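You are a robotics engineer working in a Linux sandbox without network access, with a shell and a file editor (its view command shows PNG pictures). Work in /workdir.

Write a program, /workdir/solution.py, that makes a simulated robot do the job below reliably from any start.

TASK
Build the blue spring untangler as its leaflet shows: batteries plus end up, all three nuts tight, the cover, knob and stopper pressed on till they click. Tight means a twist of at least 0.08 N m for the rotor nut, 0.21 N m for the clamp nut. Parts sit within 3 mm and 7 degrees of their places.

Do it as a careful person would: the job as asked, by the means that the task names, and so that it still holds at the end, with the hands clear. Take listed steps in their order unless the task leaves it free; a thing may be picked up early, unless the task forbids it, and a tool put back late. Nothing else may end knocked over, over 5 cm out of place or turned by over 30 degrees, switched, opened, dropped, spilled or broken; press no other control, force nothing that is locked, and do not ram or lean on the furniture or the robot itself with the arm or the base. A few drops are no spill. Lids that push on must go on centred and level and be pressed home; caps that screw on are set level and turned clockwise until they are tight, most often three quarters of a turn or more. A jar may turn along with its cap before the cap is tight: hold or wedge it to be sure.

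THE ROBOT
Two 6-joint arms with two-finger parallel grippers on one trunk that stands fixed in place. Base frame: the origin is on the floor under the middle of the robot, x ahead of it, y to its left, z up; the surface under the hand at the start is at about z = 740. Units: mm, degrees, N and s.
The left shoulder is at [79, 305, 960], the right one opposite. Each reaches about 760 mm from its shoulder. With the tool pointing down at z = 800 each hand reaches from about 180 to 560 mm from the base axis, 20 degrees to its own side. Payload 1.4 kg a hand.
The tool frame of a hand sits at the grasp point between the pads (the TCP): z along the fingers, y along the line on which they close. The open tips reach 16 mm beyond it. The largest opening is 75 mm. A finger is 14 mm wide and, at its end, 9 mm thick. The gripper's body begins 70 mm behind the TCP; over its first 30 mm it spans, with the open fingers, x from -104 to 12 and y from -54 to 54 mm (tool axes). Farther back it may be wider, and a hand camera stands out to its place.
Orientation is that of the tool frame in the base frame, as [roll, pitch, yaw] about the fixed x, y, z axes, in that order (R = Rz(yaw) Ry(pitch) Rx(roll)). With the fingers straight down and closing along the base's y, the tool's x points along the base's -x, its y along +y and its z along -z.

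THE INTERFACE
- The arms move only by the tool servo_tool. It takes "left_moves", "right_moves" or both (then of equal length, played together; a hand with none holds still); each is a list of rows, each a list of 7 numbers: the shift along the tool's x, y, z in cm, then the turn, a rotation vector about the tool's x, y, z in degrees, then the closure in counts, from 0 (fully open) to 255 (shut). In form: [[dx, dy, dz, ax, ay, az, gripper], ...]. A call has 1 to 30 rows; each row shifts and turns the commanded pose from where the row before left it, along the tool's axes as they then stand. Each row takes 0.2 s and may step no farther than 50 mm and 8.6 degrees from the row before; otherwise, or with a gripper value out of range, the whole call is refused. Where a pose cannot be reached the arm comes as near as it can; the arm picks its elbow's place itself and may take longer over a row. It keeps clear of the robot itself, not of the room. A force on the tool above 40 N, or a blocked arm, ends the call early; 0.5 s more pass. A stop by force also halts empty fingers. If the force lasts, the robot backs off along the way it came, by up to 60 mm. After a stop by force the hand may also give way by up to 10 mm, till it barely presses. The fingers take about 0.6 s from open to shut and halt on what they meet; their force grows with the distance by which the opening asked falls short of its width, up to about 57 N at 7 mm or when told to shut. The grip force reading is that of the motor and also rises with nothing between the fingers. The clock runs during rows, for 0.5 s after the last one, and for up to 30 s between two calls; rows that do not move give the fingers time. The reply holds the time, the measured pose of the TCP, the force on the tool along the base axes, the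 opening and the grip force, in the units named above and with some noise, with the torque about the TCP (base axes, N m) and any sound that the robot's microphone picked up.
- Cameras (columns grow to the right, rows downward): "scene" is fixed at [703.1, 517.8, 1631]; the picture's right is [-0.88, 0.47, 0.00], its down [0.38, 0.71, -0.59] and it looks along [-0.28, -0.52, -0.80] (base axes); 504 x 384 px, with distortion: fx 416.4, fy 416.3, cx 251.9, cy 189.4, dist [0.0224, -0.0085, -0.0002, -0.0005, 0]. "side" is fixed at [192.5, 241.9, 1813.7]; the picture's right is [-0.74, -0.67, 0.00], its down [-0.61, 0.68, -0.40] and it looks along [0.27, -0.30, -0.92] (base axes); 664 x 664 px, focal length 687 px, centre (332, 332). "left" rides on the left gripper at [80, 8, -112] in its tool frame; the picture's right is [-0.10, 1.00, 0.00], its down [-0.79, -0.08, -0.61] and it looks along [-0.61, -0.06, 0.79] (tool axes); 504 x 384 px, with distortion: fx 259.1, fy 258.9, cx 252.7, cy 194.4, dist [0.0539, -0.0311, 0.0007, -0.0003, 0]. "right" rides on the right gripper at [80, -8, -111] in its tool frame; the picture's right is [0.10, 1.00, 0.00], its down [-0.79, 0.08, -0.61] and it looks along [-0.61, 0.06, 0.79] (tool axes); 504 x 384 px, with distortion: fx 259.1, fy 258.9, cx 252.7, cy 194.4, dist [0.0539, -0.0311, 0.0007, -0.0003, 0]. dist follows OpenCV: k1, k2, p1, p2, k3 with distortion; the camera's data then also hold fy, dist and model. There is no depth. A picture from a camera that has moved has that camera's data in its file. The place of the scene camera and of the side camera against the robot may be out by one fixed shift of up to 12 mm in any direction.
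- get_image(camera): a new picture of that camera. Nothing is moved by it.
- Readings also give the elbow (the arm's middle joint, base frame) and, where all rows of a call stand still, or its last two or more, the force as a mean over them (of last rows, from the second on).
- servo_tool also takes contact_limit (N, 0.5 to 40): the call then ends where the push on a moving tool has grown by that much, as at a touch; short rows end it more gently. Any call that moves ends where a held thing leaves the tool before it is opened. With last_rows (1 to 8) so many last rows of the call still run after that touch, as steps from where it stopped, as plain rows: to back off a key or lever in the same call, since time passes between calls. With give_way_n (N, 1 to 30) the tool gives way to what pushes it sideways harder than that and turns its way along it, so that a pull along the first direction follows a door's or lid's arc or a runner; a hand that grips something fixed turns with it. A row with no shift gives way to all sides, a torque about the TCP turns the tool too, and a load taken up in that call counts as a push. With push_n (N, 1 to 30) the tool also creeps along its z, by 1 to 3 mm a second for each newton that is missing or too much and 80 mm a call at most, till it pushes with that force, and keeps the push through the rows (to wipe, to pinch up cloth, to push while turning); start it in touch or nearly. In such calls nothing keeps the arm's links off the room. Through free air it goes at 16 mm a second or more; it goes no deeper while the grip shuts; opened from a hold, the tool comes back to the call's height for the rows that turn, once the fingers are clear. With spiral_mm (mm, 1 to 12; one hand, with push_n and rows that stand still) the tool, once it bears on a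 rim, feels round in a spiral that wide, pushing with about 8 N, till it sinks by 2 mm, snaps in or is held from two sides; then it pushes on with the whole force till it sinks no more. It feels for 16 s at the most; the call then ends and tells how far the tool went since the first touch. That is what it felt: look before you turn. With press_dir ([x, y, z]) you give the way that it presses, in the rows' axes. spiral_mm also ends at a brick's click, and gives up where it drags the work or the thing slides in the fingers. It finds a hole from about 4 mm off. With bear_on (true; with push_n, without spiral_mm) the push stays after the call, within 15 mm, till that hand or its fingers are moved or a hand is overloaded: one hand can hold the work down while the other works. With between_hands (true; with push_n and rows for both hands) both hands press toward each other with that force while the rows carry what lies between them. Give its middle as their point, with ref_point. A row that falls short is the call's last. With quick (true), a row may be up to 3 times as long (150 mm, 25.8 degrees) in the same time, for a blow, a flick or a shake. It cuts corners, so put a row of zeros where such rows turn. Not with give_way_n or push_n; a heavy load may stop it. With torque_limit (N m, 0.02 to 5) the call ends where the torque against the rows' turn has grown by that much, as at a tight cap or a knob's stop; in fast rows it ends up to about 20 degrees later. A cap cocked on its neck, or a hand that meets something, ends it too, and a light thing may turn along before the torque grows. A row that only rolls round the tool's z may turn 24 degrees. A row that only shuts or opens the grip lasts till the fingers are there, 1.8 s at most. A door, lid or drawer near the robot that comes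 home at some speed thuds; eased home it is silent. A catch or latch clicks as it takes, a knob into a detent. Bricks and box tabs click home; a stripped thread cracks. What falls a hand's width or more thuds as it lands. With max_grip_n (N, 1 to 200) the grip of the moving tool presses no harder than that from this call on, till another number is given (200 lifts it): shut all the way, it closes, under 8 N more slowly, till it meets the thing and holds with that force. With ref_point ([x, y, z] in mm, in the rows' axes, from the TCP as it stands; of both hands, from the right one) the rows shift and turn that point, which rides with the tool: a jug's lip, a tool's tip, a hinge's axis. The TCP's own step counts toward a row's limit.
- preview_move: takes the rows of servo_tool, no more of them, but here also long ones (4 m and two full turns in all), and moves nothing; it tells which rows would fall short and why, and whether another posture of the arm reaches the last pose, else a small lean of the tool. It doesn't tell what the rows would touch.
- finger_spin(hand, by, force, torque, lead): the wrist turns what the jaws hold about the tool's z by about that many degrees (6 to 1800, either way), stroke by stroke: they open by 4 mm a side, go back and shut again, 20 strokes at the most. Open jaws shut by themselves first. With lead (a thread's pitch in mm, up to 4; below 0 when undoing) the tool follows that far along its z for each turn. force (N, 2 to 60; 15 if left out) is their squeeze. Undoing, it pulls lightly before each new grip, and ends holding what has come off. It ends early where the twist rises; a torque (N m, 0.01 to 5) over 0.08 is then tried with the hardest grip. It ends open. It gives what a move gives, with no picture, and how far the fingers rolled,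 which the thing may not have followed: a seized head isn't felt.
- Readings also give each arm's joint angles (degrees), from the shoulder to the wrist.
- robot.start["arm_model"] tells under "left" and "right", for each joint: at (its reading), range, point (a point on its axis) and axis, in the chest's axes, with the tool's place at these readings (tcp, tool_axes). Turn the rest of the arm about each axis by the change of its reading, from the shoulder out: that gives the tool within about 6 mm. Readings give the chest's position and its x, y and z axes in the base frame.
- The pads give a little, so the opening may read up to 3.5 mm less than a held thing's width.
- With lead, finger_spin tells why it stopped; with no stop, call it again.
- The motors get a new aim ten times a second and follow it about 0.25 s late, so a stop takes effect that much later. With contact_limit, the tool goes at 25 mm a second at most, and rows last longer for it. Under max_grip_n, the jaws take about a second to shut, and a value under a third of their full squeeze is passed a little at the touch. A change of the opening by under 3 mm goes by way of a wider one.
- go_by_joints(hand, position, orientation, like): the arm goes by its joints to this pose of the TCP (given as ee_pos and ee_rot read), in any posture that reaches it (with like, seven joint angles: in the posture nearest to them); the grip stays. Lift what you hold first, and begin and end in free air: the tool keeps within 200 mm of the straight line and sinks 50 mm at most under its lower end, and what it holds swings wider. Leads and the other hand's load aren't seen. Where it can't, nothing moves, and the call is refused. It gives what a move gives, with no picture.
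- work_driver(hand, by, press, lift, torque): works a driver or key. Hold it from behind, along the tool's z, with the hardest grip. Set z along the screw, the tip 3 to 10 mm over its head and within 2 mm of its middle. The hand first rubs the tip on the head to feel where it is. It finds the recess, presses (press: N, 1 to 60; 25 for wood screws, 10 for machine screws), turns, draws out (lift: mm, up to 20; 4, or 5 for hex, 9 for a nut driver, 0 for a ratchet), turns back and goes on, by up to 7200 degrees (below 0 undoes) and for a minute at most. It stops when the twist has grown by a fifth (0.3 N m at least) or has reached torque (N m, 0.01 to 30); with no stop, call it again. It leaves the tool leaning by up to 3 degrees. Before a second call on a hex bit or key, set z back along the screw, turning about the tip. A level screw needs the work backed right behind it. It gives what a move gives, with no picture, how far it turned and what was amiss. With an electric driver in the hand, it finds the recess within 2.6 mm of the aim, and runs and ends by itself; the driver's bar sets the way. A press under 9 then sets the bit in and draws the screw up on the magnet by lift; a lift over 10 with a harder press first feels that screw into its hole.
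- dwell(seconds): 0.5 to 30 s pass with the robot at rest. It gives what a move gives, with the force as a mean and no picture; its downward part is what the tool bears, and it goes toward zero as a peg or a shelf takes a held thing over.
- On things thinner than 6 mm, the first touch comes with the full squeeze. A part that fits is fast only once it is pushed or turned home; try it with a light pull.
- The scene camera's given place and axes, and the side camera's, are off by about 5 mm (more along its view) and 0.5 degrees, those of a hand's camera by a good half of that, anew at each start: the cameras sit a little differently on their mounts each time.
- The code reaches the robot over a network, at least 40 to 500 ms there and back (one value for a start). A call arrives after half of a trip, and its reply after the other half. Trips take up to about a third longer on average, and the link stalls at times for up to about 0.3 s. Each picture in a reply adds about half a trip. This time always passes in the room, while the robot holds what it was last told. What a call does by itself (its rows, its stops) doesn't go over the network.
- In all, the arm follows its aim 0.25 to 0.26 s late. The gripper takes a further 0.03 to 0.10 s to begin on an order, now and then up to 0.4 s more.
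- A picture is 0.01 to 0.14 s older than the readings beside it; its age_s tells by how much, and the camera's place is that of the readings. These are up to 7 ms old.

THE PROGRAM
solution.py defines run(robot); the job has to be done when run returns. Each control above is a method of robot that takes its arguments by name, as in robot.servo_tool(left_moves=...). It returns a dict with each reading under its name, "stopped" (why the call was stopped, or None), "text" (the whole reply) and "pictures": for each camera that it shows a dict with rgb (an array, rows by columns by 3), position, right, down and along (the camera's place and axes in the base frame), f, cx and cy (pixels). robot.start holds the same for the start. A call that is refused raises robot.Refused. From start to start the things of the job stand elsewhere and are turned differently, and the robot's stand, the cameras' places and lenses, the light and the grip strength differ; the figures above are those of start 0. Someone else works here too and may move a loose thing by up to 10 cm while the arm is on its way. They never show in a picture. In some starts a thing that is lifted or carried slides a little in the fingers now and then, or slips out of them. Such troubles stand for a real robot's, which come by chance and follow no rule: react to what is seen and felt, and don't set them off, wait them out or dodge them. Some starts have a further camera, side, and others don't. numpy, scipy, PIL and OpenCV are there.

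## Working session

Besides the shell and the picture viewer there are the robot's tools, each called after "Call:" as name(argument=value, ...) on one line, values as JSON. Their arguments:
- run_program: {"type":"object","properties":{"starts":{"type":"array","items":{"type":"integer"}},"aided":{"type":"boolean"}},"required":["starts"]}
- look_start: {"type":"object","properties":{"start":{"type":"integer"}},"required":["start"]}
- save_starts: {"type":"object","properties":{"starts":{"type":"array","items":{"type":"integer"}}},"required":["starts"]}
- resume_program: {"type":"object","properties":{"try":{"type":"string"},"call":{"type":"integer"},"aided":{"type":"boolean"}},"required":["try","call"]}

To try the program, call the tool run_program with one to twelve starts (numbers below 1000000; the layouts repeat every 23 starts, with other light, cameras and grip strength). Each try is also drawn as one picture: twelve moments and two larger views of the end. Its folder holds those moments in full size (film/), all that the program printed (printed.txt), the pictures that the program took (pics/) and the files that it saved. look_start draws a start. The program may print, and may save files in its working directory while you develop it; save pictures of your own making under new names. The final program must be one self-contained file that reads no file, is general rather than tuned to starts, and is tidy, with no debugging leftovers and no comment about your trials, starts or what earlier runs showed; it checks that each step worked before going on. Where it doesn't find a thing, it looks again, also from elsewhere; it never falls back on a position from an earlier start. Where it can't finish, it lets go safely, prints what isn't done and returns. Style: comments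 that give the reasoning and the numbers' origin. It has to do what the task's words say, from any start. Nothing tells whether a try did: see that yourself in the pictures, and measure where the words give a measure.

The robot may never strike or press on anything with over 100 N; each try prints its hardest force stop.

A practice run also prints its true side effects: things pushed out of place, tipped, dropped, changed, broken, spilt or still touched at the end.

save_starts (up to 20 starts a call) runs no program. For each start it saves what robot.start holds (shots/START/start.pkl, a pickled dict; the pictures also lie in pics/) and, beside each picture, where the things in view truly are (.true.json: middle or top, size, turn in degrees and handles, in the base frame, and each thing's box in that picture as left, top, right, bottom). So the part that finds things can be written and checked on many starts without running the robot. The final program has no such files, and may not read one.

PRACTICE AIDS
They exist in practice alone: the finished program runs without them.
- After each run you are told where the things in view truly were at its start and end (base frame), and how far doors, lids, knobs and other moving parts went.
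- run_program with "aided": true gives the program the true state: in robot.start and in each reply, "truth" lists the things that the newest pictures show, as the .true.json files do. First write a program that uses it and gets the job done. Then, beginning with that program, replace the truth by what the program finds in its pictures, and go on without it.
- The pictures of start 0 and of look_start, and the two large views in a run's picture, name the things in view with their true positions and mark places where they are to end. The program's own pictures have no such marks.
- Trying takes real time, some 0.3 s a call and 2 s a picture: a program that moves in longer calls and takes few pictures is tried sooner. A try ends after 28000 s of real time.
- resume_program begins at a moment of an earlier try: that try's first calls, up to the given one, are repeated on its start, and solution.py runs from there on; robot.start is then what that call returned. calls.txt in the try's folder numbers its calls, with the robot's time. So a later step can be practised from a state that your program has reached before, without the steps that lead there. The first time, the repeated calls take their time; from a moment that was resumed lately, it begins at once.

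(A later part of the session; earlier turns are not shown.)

```bash
cd /workdir; sed -n 1,200p runs/022_start173/log.txt | cut -c1-200 | grep -v "base ok\|settle\|fingers ok" | head -150
```

```text
   0     0s survey
   0     0s  calibrate left 
   2     8s   travel left  [ -2.9  11.2 109.6  30.   -0.5   4.8] miss 5.7
   4    14s   travel left  [ 16.   19.5 104.9  41.3 -38.6 -85. ] miss 1.4
   6    21s   travel left  [-4.4 24.7 87.4 57.   9.8 85.3] miss 1.8
   9    28s    park right 
  10    30s   travel left  [-19.3  17.3 105.   43.6  31.3  95.7] miss 2.0
  11    30s  calibrate right 
  12    34s    park left 
  13    41s   travel right  [ 54.8  44.8  45.7  55.   -8.2 -77.2] miss 3.2
  15    44s   travel right  [ 59.3  58.5  47.1  31.4 -24.2 -86.4] miss 4.4
  17    47s   travel right  [ 49.   43.8  45.7  51.5   4.9 -57.5] miss 3.4
  19    52s   travel right  [50.4 48.7 52.2 35.7 10.3 65.1] miss 5.0
  20    52s  search 
  20    52s     prove plate 0.84 [  42.3 -132.5    0.7] lean 0.4 yaw 92.0 | err [-1.3 -0.   1.1] true tilt 0 yaw 92
  20    52s     prove clamp nut 0.82 [-172.7   18.4   -0.8] lean 0.2 yaw -1.1 | err [-0.3 -0.2 -0.4] true tilt 0 yaw -142
  20    52s     prove clamp nut 0.80 [-179.2  -36.7   -0.8] lean 0.1 yaw 1.6 | err [ 0.2 -1.2 -0.4] true tilt 0 yaw 71
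  20    52s     prove rotor nut 0.81 [ -23.7 -215.1   -0.6] lean 0.1 yaw -0.8 | err [ 0.7 -0.6 -0.6] true tilt 0 yaw -173
  20    52s     prove stopper 0.78 [-194.8  208.2   -2.8] lean 0.3 yaw 1.0
  20    52s     prove spacer 0.70 [-79.5 201.2   3.1] lean 0.1 yaw 0.2 | err [-134.1 -115.3    3. ] true tilt 0 yaw 166
  20    52s     prove cup 0.45 [102.1 105.3  22.2] lean 89.8 yaw 145.0 | err [ 5.1 -8.4  3.2] true tilt 0 yaw 0
  20    52s     prove cup 0.74 [ 80.8 121.6   0.2] lean 0.3 yaw -180.0 | err [ 0.2  0.1 -0.5] true tilt 0 yaw 0
  20    52s     prove battery 0.80 [  6.7 199.2  -0.8] lean 0.6 yaw -0.3 | err [ 1.1  2.5 -0.8] true tilt 0 yaw -105
  20    52s     prove peg 0.87 [-188.5   77.7   -1.1] lean 0.2 yaw -0.0 | err [-0.1  0.2 -1.1] true tilt 0 yaw 95
  20    52s     prove battery 0.82 [ 65.  254.   -1.2] lean 0.5 yaw -0.6 | err [ 2.3  3.4 -1.2] true tilt 0 yaw 50
  20    52s     prove hopper 0.68 [-242.7 -129.7   -0.7] lean 0.2 yaw -0.8 | err [-1.3 -5.3 -0.7] true tilt 0 yaw 114
  20    52s     prove peg 0.78 [-239.8   61.    -0.1] lean 0.1 yaw 0.6 | err [-0.4 -0.5 -0.1] true tilt 0 yaw -41
  20    52s     prove speed knob 0.54 [  20.5 -373.2   13.1] lean 89.9 yaw -148.3 | err [  92.5 -579.3    4.1] true tilt 0 yaw 91
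  20    52s     prove speed knob 0.61 [  14.1 -394.8    0.9] lean 0.0 yaw -0.6 | err [  93.5 -596.3    0.6] true tilt 0 yaw 91
  20    52s     prove drum 0.78 [ -54.7 -309.3    0.3] lean 0.3 yaw -105.8 | err [-3.2  4.4  0.1] true tilt 0 yaw 130
  21    79s   travel right  [26.6 33.5 91.5 29.  -2.4 61. ] miss 4.1
  22    79s     prove chute 0.72 [-160.8 -322.5   -0. ] lean 1.4 yaw 136.2 | err [-3.  -4.9 -0.3] true tilt 0 yaw 136
  22    79s     prove speed knob 0.52 [ -44.6 -331.8    0. ] lean 0.0 yaw -1.4 | err [  34.8 -533.3   -0.3] true tilt 0 yaw 91
  23    86s   travel left  [ 34.9  34.8  81.5  56.1 -14.3 -87.7] miss 5.0
  24    86s     prove battery cover 0.80 [163.6 360.3   0.5] lean 0.4 yaw -141.8 | err [-0.1 -0.2  0.2] true tilt 0 yaw -142
  24    86s     prove rotor 0.83 [  1.  413.5   1. ] lean 0.6 yaw 47.6 | err [ 0.3 -0.   0.9] true tilt 0 yaw -132
  25    92s   travel right  [26.7 33.3 91.9 29.  -2.6 61.1] miss 3.7
  26    92s     prove speed knob 0.48 [ -43.3 -332.     0.2] lean 0.0 yaw -1.4 | err [  36.1 -533.5   -0.1] true tilt 0 yaw 91
  27    95s   travel left  [ 63.2  33.3  86.5  60.3 -30.1 -81.4] miss 4.4
  29   101s   travel right  [ 35.4  -0.1 125.4  36.5  -2.8 -18.2] miss 3.9
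  31   106s   travel left  [26.2 57.9 43.7 44.9  5.3 75.3] miss 4.6
  32   106s     prove speed knob 0.43 [ 53.1 320.4   0.2] lean 0.1 yaw 11.0 | err [132.5 118.9  -0.2] true tilt 0 yaw 91
  33   114s   travel left  [-17.3  50.1  56.3  43.6 -18.3 -79.5] miss 5.2
  35   121s   travel left  [ 17.2  50.5  58.7  52.8 -10.9 -93.2] miss 3.7
  37   123s   travel left  [ 33.   45.2  78.8  31.2 -25.4 -93.8] miss 4.8
  38   123s     prove speed knob 0.43 [ 60.6 315.   -2.3] lean 0.1 yaw 9.8 | err [140.  113.4  -2.6] true tilt 0 yaw 91
  39   129s   travel right  [ 62.1  35.6  78.5  46.8  -5.3 -64. ] miss 2.5
  41   135s   travel right  [ 42.4  28.1  93.2  35.9 -22.4 -53.6] miss 2.8
  43   141s   travel left  [23.3 52.8 60.8 42.4 17.5 68.7] miss 3.4
  45   147s   travel left  [ 30.   49.9  47.3  49.3  -8.4 -64.1] miss 6.7
  47   160s    park right 
  48   168s   travel left  [-46.8  47.9  63.2  50.    8.3 -43.4] miss 3.6
  50   178s   travel left  [11.6 39.6 78.8 41.3  2.9 89.4] miss 2.7
  51   178s     prove speed knob 0.44 [ 57.7 313.7  -2.9] lean 0.0 yaw 3.8 | err [137.1 112.2  -3.2] true tilt 0 yaw 91
  52   183s   travel left  [27.1 56.9 45.1 44.2  5.3 75.5] miss 4.3
  53   183s     prove speed knob 0.57 [ 52.5 327.3  -9.9] lean 19.8 yaw 6.3 | err [131.7 122.9 -10.8] true tilt 0 yaw 91
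  53   183s     prove speed knob 0.46 [ 52.1 320.4  -1.8] lean 4.0 yaw 3.0 | err [132.1 118.8  -2.2] true tilt 0 yaw 91
  53   183s     prove speed knob 0.48 [ 52.5 325.7  -6.9] lean 5.2 yaw 0.5 | err [131.9 123.4  -7.3] true tilt 0 yaw 91
  53   183s     prove speed knob 0.48 [ 52.2 325.6  -6.8] lean 2.0 yaw -2.8 | err [131.7 123.8  -7.2] true tilt 0 yaw 91
  53   183s     prove speed knob 0.44 [ 54.2 319.9  -0.7] lean 2.5 yaw 7.6 | err [133.6 118.1  -1.1] true tilt 0 yaw 91
  53   183s     prove speed knob 0.49 [ -51.6 -334.    12.3] lean 87.5 yaw -27.9 | err [  35.5 -539.3    3.7] true tilt 0 yaw 91
  53   183s STEP 0 battery cpu 100
  53   183s do battery
  53   183s  inspect battery
  54   200s   travel left  [23.2 51.2 67.8 41.2 -2.8 35. ] miss 5.6
  56   208s   travel left  [ 26.4  45.4  80.6  42.7 -39.7 -90.1] miss 2.0
  57   208s     prove battery 0.80 [  4.1 197.3   1.6] lean 0.4 yaw -2.2 | err [-1.6  0.5  1.6] true tilt 0 yaw -105
  57   208s  plan battery battery battery left cost 3 16/15>58/15 open 41/41 tcp [ 0.  0. 53.] final True cpu 110
  57   208s  take battery 
  59   217s   travel left   [17.8 55.2 55.7 54.9 -0.7  1. ] miss 2.0
  60   217s     l part ok  sh 0.87 pr 0.77 n 159 d 210 dx [0.3 1.5 1.7 0.1 0.  0. ] sd [2.6 2.5 0.8 0.5 0.5 0.2] -> [  4.5 198.5   0.9] lean 0.0 yaw -2.2 | err [-2.1  2.5  0.9] true tilt 0 yaw -105
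  62   221s     l part ok  sh 0.92 pr 0.80 n 172 d 188 dx [-0.3  0.   1.3  0.  -0.1 -0. ] sd [0.7 0.5 0.6 0.3 0.4 0.1] -> [  4.2 198.5   1.6] lean 0.2 yaw -2.2 | err [-2.5  2.6  1.6] true tilt 0 yaw -
  65   227s     l part ok  sh 0.95 pr 0.85 n 186 d 175 dx [-0.3 -0.   0.8  0.1 -0.2  0. ] sd [0.5 0.4 0.5 0.3 0.3 0.1] -> [  3.9 198.4   2. ] lean 0.3 yaw -2.2 | err [-2.7  2.4  2. ] true tilt 0 yaw -
  66   229s   grip 0 w 24.4 force 30.3
  68   232s     l part ok  sh 0.95 pr 0.86 n 165 d 175 dx [-0.5 -0.5  0.6 -0.1 -0.3 -0. ] sd [2.3 1.3 1.5 1.2 1.9 1. ] -> [  2.3 198.9  45.3] lean 0.3 yaw -2.2 | err [-3.6  2.2  3.3] true tilt 1 yaw -
  68   232s  insert battery 
  69   239s   travel left   [ 6.6 58.7 42.3 71.9 11.1 53.3] miss 1.5
  69   239s   watch  
  70   246s    travel right  [34.6 55.6 63.5  4.4 45.9 74.7] miss 3.2
  70   246s   align  3.0
  71   246s      r part ok  sh 0.96 pr 0.90 n 76 d 358 dx [ 1.3 -0.8 -2.2  0.  -0.1 -0.1] sd [2.  1.8 1.5 0.7 1.5 1.1] -> [ 20.4 102.5  72.5] lean 0.4 yaw 39.9 | err [-2.   0.8  0.5] true tilt 1 yaw -
  72   246s      l part ok  sh 0.95 pr 0.85 n 170 d 174 dx [-0.1 -0.3  0.9 -0.4  0.6 -0. ] sd [1.  0.5 0.6 0.6 1.  1. ] -> [20.2 99.1 73.2] lean 1.2 yaw 39.7 | err [-2.1 -2.1  1.2] true tilt 1 yaw -63
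  74   249s      r part ok  sh 0.91 pr 0.86 n 75 d 356 dx [-0.   0.3 -0.3 -0.  -0.  -0. ] sd [0.8 1.1 0.5 0.3 0.4 1. ] -> [ 20.3 100.8  73.4] lean 0.2 yaw 39.9 | err [-0.4 -1.8  0.4] true tilt 0 yaw -
  75   249s      l part ok  sh 0.95 pr 0.85 n 168 d 174 dx [ 0.2 -0.1  0.3 -0.2  0.1 -0. ] sd [0.4 0.3 0.4 0.3 0.4 1. ] -> [ 19.1 101.1  73.2] lean 0.3 yaw 40.0 | err [-1.5 -1.4  0.2] true tilt 0 yaw 
  76   254s   align  1.5
  77   254s      r part ok  sh 0.93 pr 0.87 n 74 d 363 dx [-0.5 -0.1 -0.8 -0.  -0.  -0.1] sd [0.7 0.9 0.6 0.3 0.4 1. ] -> [ 19.2 101.   50.4] lean 0.2 yaw 39.9 | err [-0.4 -1.6  0.4] true tilt 0 yaw -
  78   254s      l part ok  sh 0.89 pr 0.80 n 168 d 174 dx [ 0.  -0.1  0.3 -0.   0.1 -0. ] sd [0.3 0.2 0.3 0.2 0.3 1. ] -> [ 18.1 100.6  50.3] lean 0.2 yaw 39.8 | err [-1.5 -2.   0.3] true tilt 0 yaw 
  81   259s      r part ok  sh 0.89 pr 0.83 n 76 d 365 dx [ 0.  -0.1 -0.2 -0.  -0.  -0. ] sd [1.  1.4 0.5 0.3 0.3 1. ] -> [ 21.6 102.6  47.3] lean 0.2 yaw 40.0 | err [-0.2 -2.1  0.3] true tilt 1 yaw -
  82   259s      l part ok  sh 0.88 pr 0.79 n 169 d 174 dx [ 0.   0.   0.3  0.   0.  -0. ] sd [0.2 0.2 0.3 0.2 0.3 1. ] -> [ 20.4 102.4  47.6] lean 0.3 yaw 40.0 | err [-1.5 -2.3  0.6] true tilt 1 yaw 
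  83   264s   bear    [ 20.4 102.5  37. ] lean 0.1 yaw 40.2 w 24.4 F [6.2, -0.4, -0.3]
  84   268s   bear   [ 20.3 101.3  11.4] lean 0.2 yaw 39.8 w 24.4 F [4.9, -0.3, 1.9]
  84   268s  let_go 41.2
  86   269s   grip 41 w 41.4 force 0.2
  87   273s  confirm battery left
  88   273s     r part ok  sh 0.94 pr 0.80 n 54 d 376 dx [ 0.2 -0.2 -0.7  0.5  0.2 -0. ] sd [1.5 1.5 2.  2.  2.  0.1] -> [ 20.6 100.9  10.6] lean 0.3 yaw 39.8 | err [-0.8 -1.8  0.6] true tilt 0 yaw -6
  89   273s     l part ok  sh 0.84 pr 0.77 n 115 d 206 dx [ 0.4  0.   0.6 -0.5 -1.3  0. ] sd [1.3 1.4 0.7 1.5 1.6 0.1] -> [ 21.2 101.2  11. ] lean 0.9 yaw 39.8 | err [-1.1 -1.5  1. ] true tilt 0 yaw -
  89   273s STEP 1 battery cpu 119
  89   273s do battery
  89   273s  inspect battery
  90   278s   travel left  [30.2 51.5 62.8 42.1 -9.3 56.1] miss 5.4
  92   284s   travel left  [ 26.6  56.1  62.1  38.2 -33.9 -69. ] miss 5.1
  93   284s     prove battery 0.79 [ 61.6 250.8   1.1] lean 0.3 yaw 0.4 | err [-2.3  0.   1.1] true tilt 0 yaw 50
  93   284s  plan battery battery battery left cost 5 18/35>-22/35 open 41/35 tcp [-3.8 -1.4 53. ] final True cpu 126
  93   284s  take battery 
  95   293s   travel left   [21.1 52.9 64.7 28.5 -1.3 -0. ] miss 1.8
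  96   293s     l part ok  sh 0.92 pr 0.84 n 182 d 192 dx [-0.1  1.5  1.3  0.4 -0.1  0. ] sd [3.1 2.7 1.1 0.6 0.6 0.3] -> [ 61.3 251.9   0.4] lean 0.3 yaw 0.4 | err [-2.5  1.1  0.4] true tilt 0 yaw 50
  99   298s     l part ok  sh 0.98 pr 0.89 n 189 d 176 dx [-0.3  1.5  0.7  0.1 -0.1  0.1] sd [1.1 1.8 0.7 0.3 0.4 0.3] -> [ 61.4 252.    0.5] lean 0.3 yaw 0.4 | err [-2.4  1.2  0.5] true tilt 0 yaw 50
 104   309s     l part ok  sh 0.94 pr 0.87 n 191 d 164 dx [ 0.3 -0.   0.4 -0.   0.   0. ] sd [1.1 2.1 0.7 0.3 0.3 0.4] -> [ 61.7 252.    0.6] lean 0.3 yaw 0.4 | err [-2.2  1.2  0.6] true tilt 0 yaw 50
 105   311s   grip 0 w 24.3 force 30.7
 108   317s     l part ok  sh 0.96 pr 0.91 n 172 d 165 dx [ 0.3 -0.1  0.7  0.1 -0.3 -0.1] sd [2.3 1.3 1.5 1.2 1.9 1. ] -> [ 59.3 252.7  44.9] lean 0.2 yaw 0.4 | err [-2.5  2.   0.9] true tilt 1 yaw 50
 108   317s  insert battery 
 109   321s   travel left   [ 11.2  27.6  95.1  27.9 -17.8 -25.7] miss 1.2
 109   321s   watch  
 110   325s    travel right  [ 56.7  45.1  90.7 -24.9   2.4  46.7] miss 3.1
 110   325s   align  3.0
 111   325s      r part ok  sh 0.99 pr 0.93 n 79 d 303 dx [ 1.4  0.2 -1.  -0.2  0.5 -0.1] sd [2.1 1.9 1.4 0.7 1.5 1.1] -> [ -9.7 103.2  95.7] lean 0.5 yaw -39.8 | err [-0.2  0.4 -0.3] true tilt 1 yaw 
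 112   325s      l part ok  sh 0.95 pr 0.90 n 165 d 167 dx [-0.6 -0.2  0.3 -0.1  0.7 -0. ] sd [0.6 0.4 0.5 0.4 0.7 1. ] -> [-10.  102.9  95.6] lean 1.0 yaw -40.1 | err [-0.1 -0.2 -0.4] true tilt 1 yaw
 113   330s   align  1.5
 114   330s      r part ok  sh 0.99 pr 0.92 n 79 d 313 dx [-0.2  0.1  0.2  0.  -0.1  0. ] sd [1.2 1.1 0.7 0.4 0.5 1. ] -> [-11.  102.5  48.9] lean 0.1 yaw -39.9 | err [-0.4  0.7 -0.1] true tilt 0 yaw 
 115   330s      l part ok  sh 0.82 pr 0.77 n 168 d 167 dx [-0.6 -0.1  0.2 -0.1  0.3  0. ] sd [0.3 0.2 0.2 0.3 0.4 1. ] -> [-11.4 101.9  49.3] lean 0.3 yaw -40.0 | err [-0.8  0.   0.3] true tilt 0 yaw
 116   335s   bear    [-12.9 103.5  39.5] lean 0.5 yaw -39.8 w 24.3 F [2.8, 0.2, -0.8]
 117   338s   bear   [-12.4 103.    9.7] lean 0.4 yaw -39.7 w 24.3 F [1.1, 0.7, 1.6]
 117   338s  let_go 35.2
 119   340s   grip 35 w 35.5 force 0.2
 120   345s  confirm battery left
 121   345s     r part ok  sh 0.90 pr 0.81 n 62 d 326 dx [0.2 0.3 0.4 0.9 0.1 0. ] sd [1.5 1.5 2.  2.  2.  0.1] -> [-11.7 102.7  10.2] lean 0.9 yaw -39.7 | err [-0.5 -0.4  0.2] true tilt 0 yaw 10
 122   345s     l part ok  sh 0.76 pr 0.72 n 119 d 238 dx [ 0.3  0.2  0.4  0.6 -1.4  0.1] sd [1.2 1.4 0.7 1.3 1.4 0.1] -> [-11.1 102.6  10.4] lean 1.6 yaw -39.7 | err [-0.3 -0.5  0.4] true tilt 0 yaw 
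 122   345s STEP 2 speed knob cpu 132
 122   345s do speed knob
 122   345s  inspect speed knob
 123   349s   travel left  [ 24.9  52.3  66.7  36.9  -8.  -75.7] miss 4.3
 125   356s   travel left  [18.1 54.8 65.2 39.  33.9 86.6] miss 1.7
 126   356s   search  
 127   363s    travel left  [ 44.8  49.   61.2  53.  -26.2 -75.1] miss 7.1
```

```bash
cd /workdir; cat lib.py; cat dev/hooks.py | head -150; cat dev/run1.py dev/cfg.py; cat build.sh
```

```text
import glob,json,pickle,sys
for f in sorted(glob.glob('/workdir/src/*.py')): exec(open(f).read())
np.set_printoptions(precision=1,suppress=True,linewidth=200)
def loads(path):
    out=[]
    with open(path,'rb') as f:
        while True:
            try: out.append(pickle.load(f))
            except EOFError: return out
def pictures(run):
    return sorted(glob.glob(f'/workdir/runs/{run}/pics/*.png'),key=lambda p:int(p.split('/')[-1].split('_')[0]))
def picture(path):
    d=json.load(open(path[:-4]+'.json')); d['rgb']=cv2.imread(path)[...,::-1].copy(); return d
def records(run):
    """per picture: dict(view with .place, call, hand, focus, width, q)"""
    P=[p for p in pictures(run) if not p.split('/')[-1].startswith('000')]; out={}
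    for call,pic,hand,name,good,place,focus,width,q in loads(f'/workdir/runs/{run}/views.pkl'):
        out[pic]=dict(call=call,pic=pic,hand=hand,place=place,focus=focus,width=width,q=q,path=P[pic-1],good=good,name=name)
    return [out[k] for k in sorted(out)]
def viewof(r):
    v=View(picture(r['path'])); v.place=r['place']; v.T=up(740)@v.place; return v
def lens(run,hand):
    d=picture(f'/workdir/runs/{run}/pics/000_{hand}.png'); return None
def crop(v,mesh,T,S=260,pad=8,others=None,both=True):
    uv=v.pixel(move(T,mesh.V));c=(uv.min(0)+uv.max(0))/2;r=np.ptp(uv,axis=0).max()/2+pad;k=S/2/r
    M=np.array([[-k,0,S/2+k*c[0]],[0,-k,S/2+k*c[1]]]);im=cv2.warpAffine((255*(v.rgb/255.)**.65).astype('uint8')[...,::-1].copy(),M,(S,S),flags=cv2.INTER_CUBIC);o=im.copy()
    e=Edges(v,mesh,T,others,1.5)
    for p,w in zip(v.pixel(move(T,e.P))@M[:,:2].T+M[:,2],e.sign): cv2.circle(o,tuple((p*16).astype(int)),12,(0,255,0) if w==0 else (0,0,255),-1,cv2.LINE_AA,4)
    return np.hstack([im,o]) if both else o
def sheet(ims,n):
    ims=ims+[ims[0]*0]*(-len(ims)%n);cv2.imwrite('/workdir/v/a.png',np.vstack([np.hstack(ims[i:i+n]) for i in range(0,len(ims),n)]))
LENS={'left':pose(np.c_[[-.10,1,0],[-.79,-.08,-.61],[-.61,-.06,.79]],[80,8,-112]),'right':pose(np.c_[[.10,1,0],[-.79,.08,-.61],[-.61,.06,.79]],[80,-8,-111])}
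for h in LENS:
    u,_,w=np.linalg.svd(LENS[h][:3,:3]); LENS[h][:3,:3]=u@w
def state(path):
    class Loader(pickle.Unpickler):
        def persistent_load(s,p): return None if p=='robot' else globals()[p[6:]] if p.startswith('class ') else {k.name:k for k in globals().values() if isinstance(k,Kind)}[p]
    return Loader(open(path,'rb')).load()[0]
def rebuilt(j,run,calls=None):
    """prepared views for these calls, with job j's base"""
    out=[]
    for r in records(run):
        if calls is None or r['call'] in calls:
            v=View(picture(r['path'])); v.T=j.belief.base()@r['place']; a=j.arms[r['hand']=='right']; a.q,a.width=r['q'],r['width']
            o=j.other(a); keep=o.q; o.q=j.parking(o)
            v.arm,v.q,v.call=a,r['q'],r['call']; out.append(j.prepare(v)); o.q=keep
    return out


# ================================================================ development only
import pickle, time, os, traceback, sys
np.set_printoptions(precision=1, suppress=True, linewidth=200)
LOG = open('log.txt', 'a', buffering=1)
STATE = dict(calls=0, pics=0, job=None, t=0, depth=0, truth={})
def log(*a): print(f"{STATE['calls']:4d} {STATE['t']:5.0f}s" + ' ' * STATE['depth'], *a, file=LOG)
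_init = Setback.__init__
def setback_init(self, *a): _init(self, *a); log('SETBACK', *a)
Setback.__init__ = setback_init
def six(x): return np.r_[x[:3], np.degrees(x[3:])]
def where(T): return f"{T[:3, 3]} lean {lean(T):.1f} yaw {bearing(T[:, 0]):.1f}"
class Late(BaseException): pass
class Spy:
    def __init__(s, robot): s.r, s.start, s.Refused = robot, robot.start, robot.Refused
    def __getattr__(s, name):
        def call(**k):
            try: r = getattr(s.r, name)(**k)
            except s.r.Refused as e:
                log('REFUSED', name, e); raise
            STATE['calls'] += 1; STATE['t'] = r.get('time_s', STATE['t']); STATE['pics'] += name == 'get_image'
            if name == 'get_image': STATE['seen'] = r.get('truth')
            keys = set(k for k in r)
            extra = [l for l in r['text'].split('\n') if l.split(':')[0] not in keys and l.strip() and name != 'get_image']
            if extra or r.get('stopped'): log('  text:', r.get('stopped'), extra)
            if STATE['t'] > STATE.get('limit', 1e9): raise Late('time limit')
            for k2 in r:
                if k2 not in s.start and 'mean' not in k2 and 'stops so far' not in k2 and k2 not in ('truth', 'taken') and 'allow' not in k2: log('  key:', k2, r[k2])
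            return r
        return call
def overlay(view, mesh, T, others, name, k=3):
    uv = view.pixel(move(T, mesh.V)); lo = np.clip(uv.min(0) - 25, 0, view.size - 30).astype(int); hi = np.clip(uv.max(0) + 25, lo + 30, view.size).astype(int)
    k = int(np.clip(520 // (hi - lo).max(), 1, 5))
    im = cv2.resize((255 * (view.rgb[lo[1]:hi[1], lo[0]:hi[0]] / 255.) ** .7).astype('uint8'), None, fx=k, fy=k, interpolation=cv2.INTER_CUBIC)[..., ::-1].copy()
    e = Edges(view, mesh, T, others, 2.5)
    for (u, v), o in zip(view.pixel(move(T, e.P)) - lo, e.sign == 0): cv2.circle(im, (int(((u + .5) * k - .5) * 16), int(((v + .5) * k - .5) * 16)), 11, (0, 255, 0) if o else (0, 0, 255), -1, cv2.LINE_AA, 4)
    os.makedirs('fits', exist_ok=True); cv2.imwrite(f'fits/{name}.jpg', im[::-1, ::-1], [cv2.IMWRITE_JPEG_QUALITY, 92])
_observe = Workshop.observe
def observe(self, view, mesh, anchor, others, *a, **k):
    before = (view.arm.camera(view.q).inv() @ anchor()); sd = six(np.sqrt(np.diag(self.belief.doubt(before)))); scene = Scene(union(others).at(inv(view.arm.camera(view.q).T)))
    fit = _observe(self, view, mesh, anchor, others, *a, **k)
    name = 'base' if len(mesh.V) > 600 else 'fingers' if mesh.tone[0] < 0 else 'part'
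    if fit.count:
        log(f"  {view.arm.hand[0]} {name} {'ok ' if fit.good else 'BAD'} sh {fit.share:.2f} pr {fit.proof:.2f} n {fit.count} d {norm(fit.T[:3, 3]):.0f} dx {six(untwist(inv(before.T) @ fit.T))} sd {sd}" + (f" -> {where(self.placed())}" + told(self, self.focus) if name == 'part' else ''))
        if name == 'part' or not fit.good or STATE['pics'] < 10: overlay(view, mesh, fit.T, scene, f"{STATE['calls']:04d}_{name}")
    if name != 'fingers':
        with open('views.pkl', 'ab') as f: pickle.dump((STATE['calls'], STATE['pics'], view.arm.hand, name, fit.good, inv(self.belief.base()) @ view.T, self.focus and (self.focus.kind.name, self.focus.T, bool(self.holder)), view.arm.width, view.q), f)
    return fit
Workshop.observe = observe
def traced(cls, name, after=None):
    f = getattr(cls, name)
    def g(self, *a, **k):
        d = [x.kind.name if hasattr(x, 'kind') else x.hand if isinstance(x, Arm) else round(float(x), 1) if np.isscalar(x) and not isinstance(x, str) else '' for x in a]
        if not after: log(name, *d)
        STATE['depth'] += 1
        try: r = f(self, *a, **k)
        finally: STATE['depth'] -= 1
        if after: log(name, *d, after(self, r, *a))
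        return r
    setattr(cls, name, g)
def carry_text(c):
    if c is None: return 'NONE'
    T = c.start @ c.G; U = c.end @ c.G; f = lambda T: f"{bearing(-T[:3, 0]):.0f}/{math.degrees(math.asin(-T[2, 0])):.0f}"
    return f"{c.arm.hand} cost {c.cost:.0f} {f(T)}>{f(U)} open {c.opening:.0f}/{c.release:.0f} tcp {c.G[:3, 3]}"
for n in ('inspect', 'take', 'insert', 'align', 'press', 'let_go', 'watch', 'calibrate', 'screw', 'survey', 'recover', 'set_down', 'check', 'search', 'do', 'confirm', 'shift_aside', 'put_away', 'lower', 'find_in_seat', 'clear_away', 'pull_base', 'finish'):
    if hasattr(Job, n): traced(Job, n)
traced(Job, 'plan', lambda s, r, *a: f"{r[0].kind.name} {carry_text(r[1])} final {r[2]} cpu {time.process_time():.0f}")
for n in ('bear',): traced(Job, n, lambda s, r, *a: f"{where(s.placed())} w {s.holder.width} F {s.holder.reply[s.holder.hand + '_wrist_force']}")
traced(Job, 'travel', lambda s, r, arm, q, *a: f"{q} miss {arm.miss(q):.1f}")
traced(Job, 'park', lambda *a: '')
traced(Job, 'hauling', lambda s, r, way: f"{way} {carry_text(r)}")
_pull = Arm.pull
def pull(s, way):
    send = s.send; start = s.tool().T
    def logged(*a, **k):
        send(*a, **k); log(f"  pull {(s.tool().T - start)[:3, 3]} F {s.reply[s.hand + '_wrist_force']} w {s.width}")
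    s.send = logged
    try: _pull(s, way)
    finally: del s.send
Arm.pull = pull
_shift_aside = Job.shift_aside
def shift_aside(s, part, carry): log('  aside', carry_text(carry), carry and (inv(s.belief.base()) @ carry.end)[:3, 3]); return _shift_aside(s, part, carry)
Job.shift_aside = shift_aside
_grip = Arm.grip
def grip(s, opening, squeeze=200, then=()):
    _grip(s, opening, squeeze, then)
    if not len(then): log(f"grip {opening:.0f} w {s.width} force {s.reply[s.hand + '_grasp_force']}")
Arm.grip = grip
_settle = Arm.settle
def settle(self, q, *a, **k):
    c = STATE['calls']; _settle(self, q, *a, **k); log(f"  settle calls {STATE['calls'] - c} miss {self.miss(q):.1f} sag {np.round(self.sag * 10)}")
Arm.settle = settle
KN = {'battery cell': CELL, 'beater peg': PEG, 'spacer ring': SPACER, 'beater rotor': ROTOR, 'untangler drum': DRUM, 'outlet chute': SLIDE, 'spring cup': BIN, 'drum plate': PLATE, 'feed hopper': HOPPER, 'battery cover': COVER, 'speed knob': DIAL, 'rotor nut': ROTOR_NUT, 'clamp nut': CLAMP_NUT}
KINDS_BY_NAME = {k.name: k for k in (*KN.values(), STOPPER, HANDLE)}
def true_pose(t):
    k = KN[t['name']]; R = Rz(t['yaw'] + (0 if k is CLAMP_NUT else 90))
    if t['tilt'] > 10: return shift(*t['centre'][:2], 740) @ R @ k.rests[1]
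    return shift(*t['centre'][:2], t['foot_top_z'][0]) @ R
def true_base(B): return shift(535.4 if B[0, 3] < 560 else 585.4, round((B[1, 3] - 54.5) / 50) * 50 + 54.5, 740)
def told(job, part):
    seen = [t for t in STATE.get('seen') or [] if KN.get(t['name']) is part.kind]
    if not seen: return ''
    TB = job.room @ inv(true_base(job.world(job.room))); t = min(seen, key=lambda t: norm(move(TB, t['centre']) - part.middle()))
    return f" | err {part.middle() - move(TB, t['centre'])} true tilt {t['tilt']} yaw {wrap(t['yaw'] + 90):.0f}"
_prepare = Finder.prepare
def prepare(self, v):
    with open('survey.pkl', 'ab') as f: pickle.dump((STATE['pics'], v.arm.hand, inv(self.belief.base()) @ v.T, v.arm.tool().T, v.T, self.belief.base()), f)
    return _prepare(self, v)
Finder.prepare = prepare
_prove = Finder.prove
def prove(self, *a):
    score, part = _prove(self, *a)
    if score > .42: log(f'  prove {part.kind.name} {score:.2f} {where(part.T)}' + told(self, part))
    return score, part
Finder.prove = prove
_enough = Wrench.enough
def enough(self, twists):
    ok = _enough(self, twists)
    if STATE.get('hard'): ok = len(twists) == 17 and ok
    if ok or len(twists) == 17: log('  twists', ok, *twists, 'grip', self.arm.reply[self.arm.hand + '_grasp_force'])
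    return ok
Wrench.enough = enough
traced(Wrench, 'measure', lambda s, r: f"height {s.height:.2f} thread {s.step.thread:.2f} base {bearing(s.shop.room[:, 0]):.1f}")
traced(Wrench, 'run_down'); traced(Wrench, 'tighten')
traced(Job, 'swing', lambda s, r, st: f"{r[0].hand} {r[3][0]}>{r[3][-1]} open {r[2]} tilt {-math.degrees(math.asin(r[1][2, 0])):.0f} cpu {time.process_time():.0f}")
def felt(self, arm, seat):
    r, h = arm.reply, arm.hand; lag = backward(arm.side, arm.aim) - arm.q; x = untwist(arm.aim @ inv(forward(arm.side, arm.q)))
    log(f"  felt w {arm.width} grip {r[h + '_grasp_force']} F {r[h + '_wrist_force']} tq {r[h + '_ft_torque']} lag {np.round(lag * 100).astype(int)} turn {math.degrees(x[5]):.2f} at {bearing(arm.tool().T[:, 1]) - 90:.1f} z {self.height(seat):.1f}")
Job.felt = felt
class Saver(pickle.Pickler):
    def persistent_id(s, o):
        if isinstance(o, Spy): return 'robot'
        if isinstance(o, Kind): return o.name
        if isinstance(o, type) and o.__name__ in globals() and globals()[o.__name__] is o and o.__module__ == Job.__module__: return 'class ' + o.__name__
def save(job, tag):
    with open(f"state_{STATE['calls']:04d}_{tag}.pkl", 'wb') as f: Saver(f).dump((job, STATE['calls']))
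def load(path, robot):
    class Loader(pickle.Unpickler):
        def persistent_load(s, p): return robot if p == 'robot' else globals()[p[6:]] if p.startswith('class ') else KINDS_BY_NAME[p]
    job, STATE['calls'] = Loader(open(path, 'rb')).load(); return job

_persist = Job.persist
def persist(self, task, done, tries):
    def logged():
        try: task()
        except (Setback, Hopeless): raise
        except Exception: log(traceback.format_exc()[-900:]); raise
    return _persist(self, logged, done, tries)
Job.persist = persist
_recover = Job.recover
def recover(self):
    try: _recover(self)
    except (Setback, Hopeless): raise
    except Exception: log(traceback.format_exc()[-900:]); raise
Job.recover = recover
_do = Job.do
def do(job, step):
    k = job.steps.index(step); save(job, step.kind.name.replace(' ', '_'))
    log('STEP', k, step.kind.name, f'cpu {time.process_time():.0f}')
    _do(job, step)
Job.do = do
_send = Arm.send
def send(s, way, *a, **k):
    try: _send(s, way, *a, **k)
    finally:
        if STATE.get('loud'):
            T = forward(s.side, s.q); want = STATE['loud'](s)
            log(f"    send {len(way)} off {(T - want)[:3, 3]} w {s.width} F {s.reply[s.hand + '_wrist_force']} lag {np.round((way[-1] - s.q) * 10)}")
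Arm.send = send
_strokes = Wrench.strokes
def strokes(w, n):
    def want(arm):
        P = arm.joints(w.tool(np.linspace(w.turns[0] + 10, w.turns[-1] - 10, 100))); return forward(arm.side, P[np.nanargmin(norm(P - arm.q))])
    STATE['loud'] = want
    try: return _strokes(w, n)
    finally: STATE['loud'] = None
Wrench.strokes = strokes
def run(robot):
    robot = Spy(robot); job = Job(robot); STATE['limit'] = LIMIT
    try:
        try: job.build()
        except Hopeless as e: print('Giving up:', e)
        job.finish()
    except (Exception, Late) as e:
        log(traceback.format_exc()[-900:]); print(repr(e))
    save(job, 'end')
    import resource
    print('cpu', round(time.process_time()), STATE['calls'], STATE['pics'], 'MB', resource.getrusage(0).ru_maxrss // 1024)

LIMIT = 4500
#!/bin/sh
# ./build.sh [dev files...]
cd /workdir; cat src/*.py "$@" > solution.py; python3 -c "import ast;ast.parse(open('solution.py').read())"
```

```bash
cd /workdir; cat src/2_shapes.py
```

```text
# ---------------------------------------------------------------- meshes

class Mesh:
    """Triangles (for what hides what), edges (for what shows in a picture) and points (for what is in the way).

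    A piece is (corners, triangles) or (corners, triangles, tone); tone is its brightness against the
    other pieces: 0 where that can't be told, as on bright steel, and -1 where only the outline is known.
    """

    def __init__(self, *pieces):
        first = np.cumsum([0] + [len(p[0]) for p in pieces])
        self.V = np.vstack([p[0] for p in pieces])
        F = np.vstack([p[1] + n for p, n in zip(pieces, first)])
        tone = np.concatenate([np.full(len(p[1]), p[2] if len(p) > 2 else 1.0) for p in pieces])
        N = np.cross(self.V[F[:, 1]] - self.V[F[:, 0]], self.V[F[:, 2]] - self.V[F[:, 0]])
        real = norm(N) > 1e-6
        self.F, self.N, self.tone, self.stuff = F[real], unit(N[real]), tone[real], np.zeros(real.sum(), int)
        sides = {}
        for k, (a, b, c) in enumerate(self.F.tolist()):
            for pair in ((a, b), (b, c), (c, a)):
                sides.setdefault(tuple(sorted(pair)), []).append(k)
        E = np.array([pair + tuple(faces) for pair, faces in sides.items() if len(faces) == 2])
        bend = (self.N[E[:, 2]] * self.N[E[:, 3]]).sum(1)
        self.E, self.crease = E[bend < 0.99995], bend[bend < 0.99995] < 0.6

    def at(self, T):
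        other = copy.copy(self)
        other.V, other.N = move(T, self.V), self.N @ T[:3, :3].T
        return other

    def __add__(self, other):
        both, v, f = copy.copy(self), len(self.V), len(self.F)
        for name, offset in dict(V=0, F=v, N=0, tone=0, stuff=self.stuff.max() + 1, E=[v, v, f, f]).items():
            setattr(both, name, np.concatenate([getattr(self, name), getattr(other, name) + offset]))
        both.crease = np.concatenate([self.crease, other.crease])
        return both

    def points(self, step):
        """Points on the surface about step apart; corners and edges come first, so thinning keeps them."""
        A, B = self.V[self.E[:, 0]], self.V[self.E[:, 1]]
        tri, rng = self.V[self.F], np.random.default_rng(0)
        area = norm(np.cross(tri[:, 1] - tri[:, 0], tri[:, 2] - tri[:, 0])) / 2
        e = rng.choice(len(A), int(3 * norm(B - A).sum() / step), p=norm(B - A) / norm(B - A).sum())
        f = rng.choice(len(tri), int(4 * area.sum() / step ** 2), p=area / area.sum())
        P = np.vstack([self.V, A[e] + (B - A)[e] * rng.random((len(e), 1)),
                       np.einsum('ni,nij->nj', rng.dirichlet([1, 1, 1], len(f)), tri[f])])
        return P[np.unique(np.floor(P / step) @ [1, 1e3, 1e6], return_index=True)[1]]


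def loft(rings, closed=True, tube=False):
    """Skin over rings that run anticlockwise, from the bottom up the outside."""
    m, n, F = len(rings), len(rings[0]), []
    for i in range(m if tube else m - 1):
        for j in range(n if closed else n - 1):
            a, b, c, d = i * n + j, i * n + (j + 1) % n, (i + 1) % m * n + (j + 1) % n, (i + 1) % m * n + j
            F += [(a, b, c), (a, c, d)]
    if not tube:
        for j in range(1, n - 1):
            F += [(0, j + 1, j), ((m - 1) * n, (m - 1) * n + j, (m - 1) * n + j + 1)]
    elif not closed:
        for i in range(1, m - 1):
            F += [(0, i * n, (i + 1) * n), (n - 1, (i + 2) * n - 1, (i + 1) * n - 1)]
    return np.vstack(rings).astype(float), np.array(F)


def lathe(profile, at=(0, 0), tube=False, n=32, arc=None):
    """A profile of (radius, height) turned about an upright axis."""
    a = np.radians(np.linspace(*arc, n) if arc else np.arange(n) * 360 / n)
    rings = [np.c_[at[0] + r * np.cos(a), at[1] + r * np.sin(a), np.full(n, z)] for r, z in profile]
    return loft(rings, not arc, tube)


def block(x0, x1, y0, y1, profile, corner=0.0, tube=False):
    """A rectangle swept along a profile of (inset, height), with round corners if asked."""
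    rings = []
    for inset, z in profile:
        r = max(corner - inset, 0.05) if corner else 0.0
        rings.append([(x - sx * (inset + r) + r * math.cos(a), y - sy * (inset + r) + r * math.sin(a), z)
                      for k, (x, y, sx, sy) in enumerate(((x1, y1, 1, 1), (x0, y1, -1, 1),
                                                          (x0, y0, -1, -1), (x1, y0, 1, -1)))
                      for a in (np.radians(90 * k + np.linspace(0, 90, 4)) if corner else [0.0])])
    return loft(rings, True, tube)


def box(x0, x1, y0, y1, z0, z1):
    return block(x0, x1, y0, y1, [(0, z0), (0, z1)])


def soft_box(x0, x1, y0, y1, z0, z1, radius):
    """A box whose upright and upper edges are rounded."""
    top = [(radius * (1 - math.cos(a)), z1 - radius * (1 - math.sin(a))) for a in np.radians([0, 30, 60, 90])]
    return block(x0, x1, y0, y1, [(0, z0)] + top, radius)


def frame(x, y, a, b, z0, z1, wall):
    """A wall round a rectangle of half sides a and b, with a 1 mm lead-in."""
    return block(x - a, x + a, y - b, y + b, [(0, z0), (0, z1), (wall - 1, z1), (wall, z1 - 1), (wall, z0)], tube=True)


def rod(radius, z0, z1, at=(0, 0), n=16):
    return lathe([(radius, z0), (radius, z1 - 0.8), (radius - 0.8, z1)], at, n=n)


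def ring(outer, inner, z0, z1, at=(0, 0), n=32, arc=None):
    return lathe([(outer, z0), (outer, z1), (inner + 0.6, z1), (inner, z1 - 0.6), (inner, z0)], at, True, n, arc)


def toned(tone, piece):
    return piece + (tone,)


def placed(T, piece):
    return move(T, piece[0]), piece[1]


# ---------------------------------------------------------------- the kit
# All sizes were measured by fitting these shapes to pictures of the kit. The base's frame lies on the
# table under the rotor's shaft, with x toward the leaflet; a part's frame lies in the middle of its
# underside and is turned like the base's once the part is in.

CELLS, KNOB, CUP, CHUTE, POST, SOCKET = (4.4, 102.3), (-81.5, 94.2), -90.2, -49.0, 45.0, 16.0
DECK, HOUSING, HOUSING_SIDES = 10.0, 55.9, (-59.4, 37.4, -58, 58)

BASE = Mesh(soft_box(-118, 44.7, -65.8, 132.4, 0, DECK, 1.5),
            soft_box(*HOUSING_SIDES, DECK, HOUSING, 4.1),
            soft_box(-104.2, -58, 70.2, 119.8, DECK, 28.5, 4.9),
            toned(0, rod(2.6, 28.5, 37.9, KNOB, 12)),
            block(-32.4, 41.2, 81.5, 123.3, [(0, DECK), (0, 35.6), (4.5, 35.6), (4.5, DECK)], tube=True),
            toned(0.35, frame(*CELLS, 32.3, 16.4, DECK, 42.7, 2.6)),
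            toned(0.35, box(2.9, 5.9, 89.8, 115, DECK, 42.2)),
            frame(CUP, 0, 24.7, 26.7, DECK, 14.8, 3.4),
            frame(CHUTE, 0, 8.5, 11.6, HOUSING, 63.2, 3.5),
            toned(0, rod(3.8, HOUSING, 141.9, (0, POST))),
            toned(0, rod(3.8, HOUSING, 141.9, (0, -POST))),
            toned(0, block(-3.8, 3.8, -5.4, 5.4, [(0, HOUSING), (0, 73.7), (1, 74.7)])),
            toned(0, rod(2.8, 74.7, 86.8, n=12)),
            ring(31.9, 27.3, HOUSING, 63.5, n=28, arc=(-150, 150)))

# What else stands on the bench, in the base's frame: the bench top, the stretch of it where the parts
# lie, the parts' wooden tray, and (drawn large) the twine, the spools and the next kit.
BENCH, AREA, TRAY = (-262, 300, -430, 420), (-275, 240, -415, 435), (-193, -59, -250, -106)
TRAY_TOP = 9.0
FURNITURE = Mesh(box(*TRAY, 0, TRAY_TOP + 1), lathe([(50, 0), (50, 30)], (258, 338), n=16),
                 box(230, 320, -520, -205, 0, 90), box(-140, 110, -600, -440, 0, 130))
LEAFLET, LEAFLET_PLACE = Mesh(placed(Ry(22), box(0, 4, -215, 215, 0, 330))), shift(118, 35, 0)


class Kind:
    """A sort of part: its shape, its colour, and how it may be held and may lie.

    fold: how many turns about z leave it the same (0: all). zone: the heights between which pads find a hold.
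    floor: the fingers stay above this. widths: how wide it is for each heading of the hand (degrees from the
    part's x) that finds a hold; one number if all do. rests: how it may lie besides standing; rare: how it may
    after a fall. flat: how far from its middle a flat side still gives a hold. wall: an open end is held by its
    wall, this far from the middle. bare: above this height it is bare metal.
    """

    def __init__(self, name, colour, fold, zone, floor, widths, rests, *pieces, rare=(), flat=0, wall=0, bare=99):
        self.name, self.colour, self.fold, self.zone, self.floor = name, colour, fold, zone, floor
        self.widths = widths if isinstance(widths, dict) else dict.fromkeys(range(0, 360, 10), widths)
        self.mesh, self.flat, self.wall, self.bare = Mesh(*pieces), flat, wall, bare
        self.points = self.mesh.points(3)
        self.height, self.radius = self.mesh.V[:, 2].max(), norm(self.mesh.V[:, :2]).max()
        self.middle = np.array([0, 0, self.height / 2])
        self.rests = [self.resting(R) for R in (np.eye(4),) + rests + rare]
        self.usual = self.rests[:1 + len(rests)]

    def painted(self, T):
        """Which faces show the kind's colour; the upright faces of steel mirror the table."""
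        return self.mesh.N @ T[2, :3] > 0.5 if self.colour == 'steel' else self.mesh.V[self.mesh.F, 2].min(1) < self.bare

    def resting(self, R):
        """The part turned by R, with its middle over the origin and its lowest point level with that."""
        x, y, _ = move(R, self.middle)
        return shift(-x, -y, -move(R, self.mesh.V)[:, 2].min()) @ R


def oblong(across_y, across_x):
    return {0: across_y, 90: across_x, 180: across_y, 270: across_x}


SIDE, OVER = Ry(90), Ry(180)
SLOPE = shift(-0.7, 0, 13.2) @ Ry(-6.2)
CELL = Kind('battery', 'green', 0, (33, 47), 35, 25.2, (SIDE,),
            toned(0.5, lathe([(11.8, 0), (12.6, 0.8), (12.6, 37.2)])),
            rod(12.62, 37.2, 48.3, n=32), lathe([(3.2, 48.3), (3.2, 50)], n=12), rare=(OVER,), bare=37)
DIAL = Kind('speed knob', 'yellow', 0, (3, 15.5), 3, 25.6, (SIDE,),
            lathe([(12.7, 0), (12.7, 15.8), (11.2, 17.3)]))
COVER = Kind('battery cover', 'dark', 2, (6, 26), 8, {0: 39.8, 180: 39.8}, (Rx(90),),
             box(-36.5, 36.5, -19.9, 19.9, 0, 27.3), flat=28)
SPACER = Kind('spacer', 'yellow', 0, (1, 9.5), 2, 23.6, (),
              ring(11.7, 7.2, 0, 9.9))
ROTOR = Kind('rotor', 'light', 2, (1, 8.5), 2, 45.5, (),
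             toned(0, lathe([(22.75, 0), (22.75, 8.9)], n=48)), box(-4.1, 4.1, -5.4, 5.4, 8.9, 8.95),
             *[toned(0, ring(7.1, 4.4, 8.9, 15.8, (0, y), 20)) for y in (SOCKET, -SOCKET)])
ROTOR_NUT = Kind('rotor nut', 'steel', 0, (8, 17.5), 10, 17.8, (SIDE,),
                 toned(0, lathe([(6.3, 0), (6.3, 7.6)], n=20)), toned(0, ring(8.9, 2.6, 7.6, 18, n=24)), rare=(OVER,))
PEG = Kind('peg', 'red', 0, (21, 31), 20.5, 8.4, (SIDE,),
           lathe([(3.1, 0), (4.15, 1.1), (4.15, 31), (3.1, 32.1)], n=20))
BIN = Kind('cup', 'purple', 2, (16, 35), 14, oblong(46, 42), (SIDE, Rx(90)),
           block(-21, 21, -23, 23, [(0, 0), (0, 36.5), (2.9, 36.5), (2.9, 2)], 5.3, True),
           box(-18, 18, -20, 20, 0, 2), rare=(OVER,), flat=10)
DRUM = Kind('drum', 'yellow', 1, (38, 58), 38, 54, (),
            lathe([(27, 0), (27, 59.6), (23.5, 59.6), (23.5, 0)], tube=True, n=48), box(-32, -23.5, -12.5, 12.5, 0, 7),
            toned(0, lathe([(27.05, 19.8), (27.05, 39.2), (23.45, 39.2), (23.45, 19.8)], tube=True, n=9, arc=(151, 209))))
SLIDE = Kind('chute', 'steel', 1, (14, 25), 13, oblong(26.3, 44), (Rx(69), Rx(-69)),
             placed(SLOPE, box(-21.5, 21.5, -13.2, -9.8, 0, 12)), placed(SLOPE, box(-21.5, 21.5, 9.8, 13.2, 0, 12)),
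             placed(SLOPE, box(-21.5, 21.5, -9.8, 9.8, 0, 1.7)), box(-4.8, 4.8, -8.1, 8.1, 0, 14),
             rare=(Ry(-32.2), Ry(44.3), OVER), wall=11.5)
PLATE = Kind('plate', 'light', 2, (1, 8.5), 2, 56, (),
             ring(28, 10, 0, 8.9, n=48), ring(11.2, 4, 0, 8.9, (0, POST), 24), ring(11.2, 4, 0, 8.9, (0, -POST), 24),
             box(-9.2, 9.2, 24, 39, 0, 8.9), box(-9.2, 9.2, -39, -24, 0, 8.9))
CLAMP_NUT = Kind('clamp nut', 'dark', 0, (5, 16.3), 4, 28, (SIDE,),
                 lathe([(9, 0), (9, 4.6)], n=24), lathe([(13.5, 4.6), (13.5, 16.7)]),
                 toned(0.3, lathe([(3.85, 16.7), (3.85, 16.75)], n=16)), rare=(OVER,))
HOPPER = Kind('hopper', 'red', 0, (32.5, 41.5), 26, 46.7, (Ry(68),),
              lathe([(8.6, 0), (9.5, 1), (9.5, 7.8), (13.4, 7.8), (13.4, 12), (12.4, 12), (23.35, 32), (23.35, 42),
                     (20.2, 42), (20.2, 32), (6.6, 12), (6.6, 0)], tube=True, n=40), rare=(OVER,))
STOPPER = Kind('stopper', 'dark', 0, (14, 25), 11, 14.8, (),
               lathe([(19.6, 0), (19.6, 6)]), lathe([(23.5, 6), (23.5, 9)], n=48), lathe([(6.4, 9), (7.6, 25.3)], n=24))
# the box under the knob, by which the base can be pulled
HANDLE = Kind('base', None, 2, (3, 16), 3, oblong(49.6, 46.2), (), box(-23.1, 23.1, -24.8, 24.8, 0, 18.5))
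HANDLE_PLACE = shift(-81.1, 95, DECK)


# ---------------------------------------------------------------- the hand
# A finger's cross sections as the hand's camera shows them: (z, front x, back x, thickness), in the tool's frame.

FINGER = ((-56, 9.7, -77, 22.8), (-35, 6.6, -44.3, 16.9), (-12, 6.9, -26.3, 7), (7, 6.2, -13.3, 4), (16.1, 5.9, -6.8, 2.5))
FINGERS = [Mesh(toned(-1, loft([np.array([(a, s * 0.4, z), (a, s * (0.4 + t), z), (b, s * (0.4 + t / 2), z), (b, s * 0.4, z)])[::s]
                                for z, a, b, t in FINGER]))) for s in (1, -1)]
PALM = Mesh(box(-104, 12, -56, 56, -100, -56), lathe([(32, -200), (32, -100)], (-44, 0), n=10),
            box(12, 92, -20, 20, -125, -98))
# To the touch the hand is larger than it looks. Felt out with a rod, a finger is a stair of boxes; then come
# the body, the motor and the camera. Each is (x0, x1, y0, y1, z0, z1), a finger's with y counted from its pad.
STAIR = np.array([(-7, 7, 0, 9, 4, 16), (-31, 7, 0, 11.5, -14.5, 4), (-52, 7, 0, 17.5, -34.5, -14.5), (-81, 10, 0, 25, -54, -34.5)])
BODY = np.array([(-112, 12, -56, 56, -100, -54), (-76, -12, -32, 32, -200, -100), (12, 92, -20, 20, -124, -100)])
# the forearm and the wrist, drawn large, in the frames of the elbow and the wrist's pitch
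FOREARM_MESH, WRIST_MESH = Mesh(box(0, 290, -42, 42, 15, 100)), Mesh(box(-50, 50, -55, 55, -110, 40))
# The robot keeps about 12 mm from its slab; a hand that got under it could not go straight up.
SLAB, KEEP_OFF = Mesh(box(100, SLAB_FRONT, -435, 435, 838, SLAB_TOP)), Mesh(box(100, SLAB_FRONT + 12, -447, 447, TABLE, SLAB_TOP + 12))
# besides the tips, these can be lowest
HAND_CORNERS = np.array([(x0, y, z1) for x0, *_, z1 in STAIR[1:] for y in (-45, 45)] + list(Mesh(*[box(*b) for b in BODY]).V))


def fingers(width):
    return FINGERS[0].at(shift(0, width / 2, 0)) + FINGERS[1].at(shift(0, -width / 2, 0))


def hand_gap(P, width, opening):
    """Distance to the nearest of the points P (tool frame) from a hand that opens from width to opening; negative inside."""
    P, least = P[(np.abs(P - [-10, 0, -92]) < [130, 95, 140]).all(1)], 30.0
    P[:, 1] = np.abs(P[:, 1])
    for solid in np.vstack([STAIR + np.array([0, 0, width, opening, 0, 0]) / 2, BODY]):
        gaps = np.maximum(solid[::2] - P, P - solid[1::2])
        gaps = gaps[gaps.max(1) < least]
        least = (norm(np.maximum(gaps, 0)) + np.minimum(gaps.max(1), 0)).min(initial=least)
    return least
```

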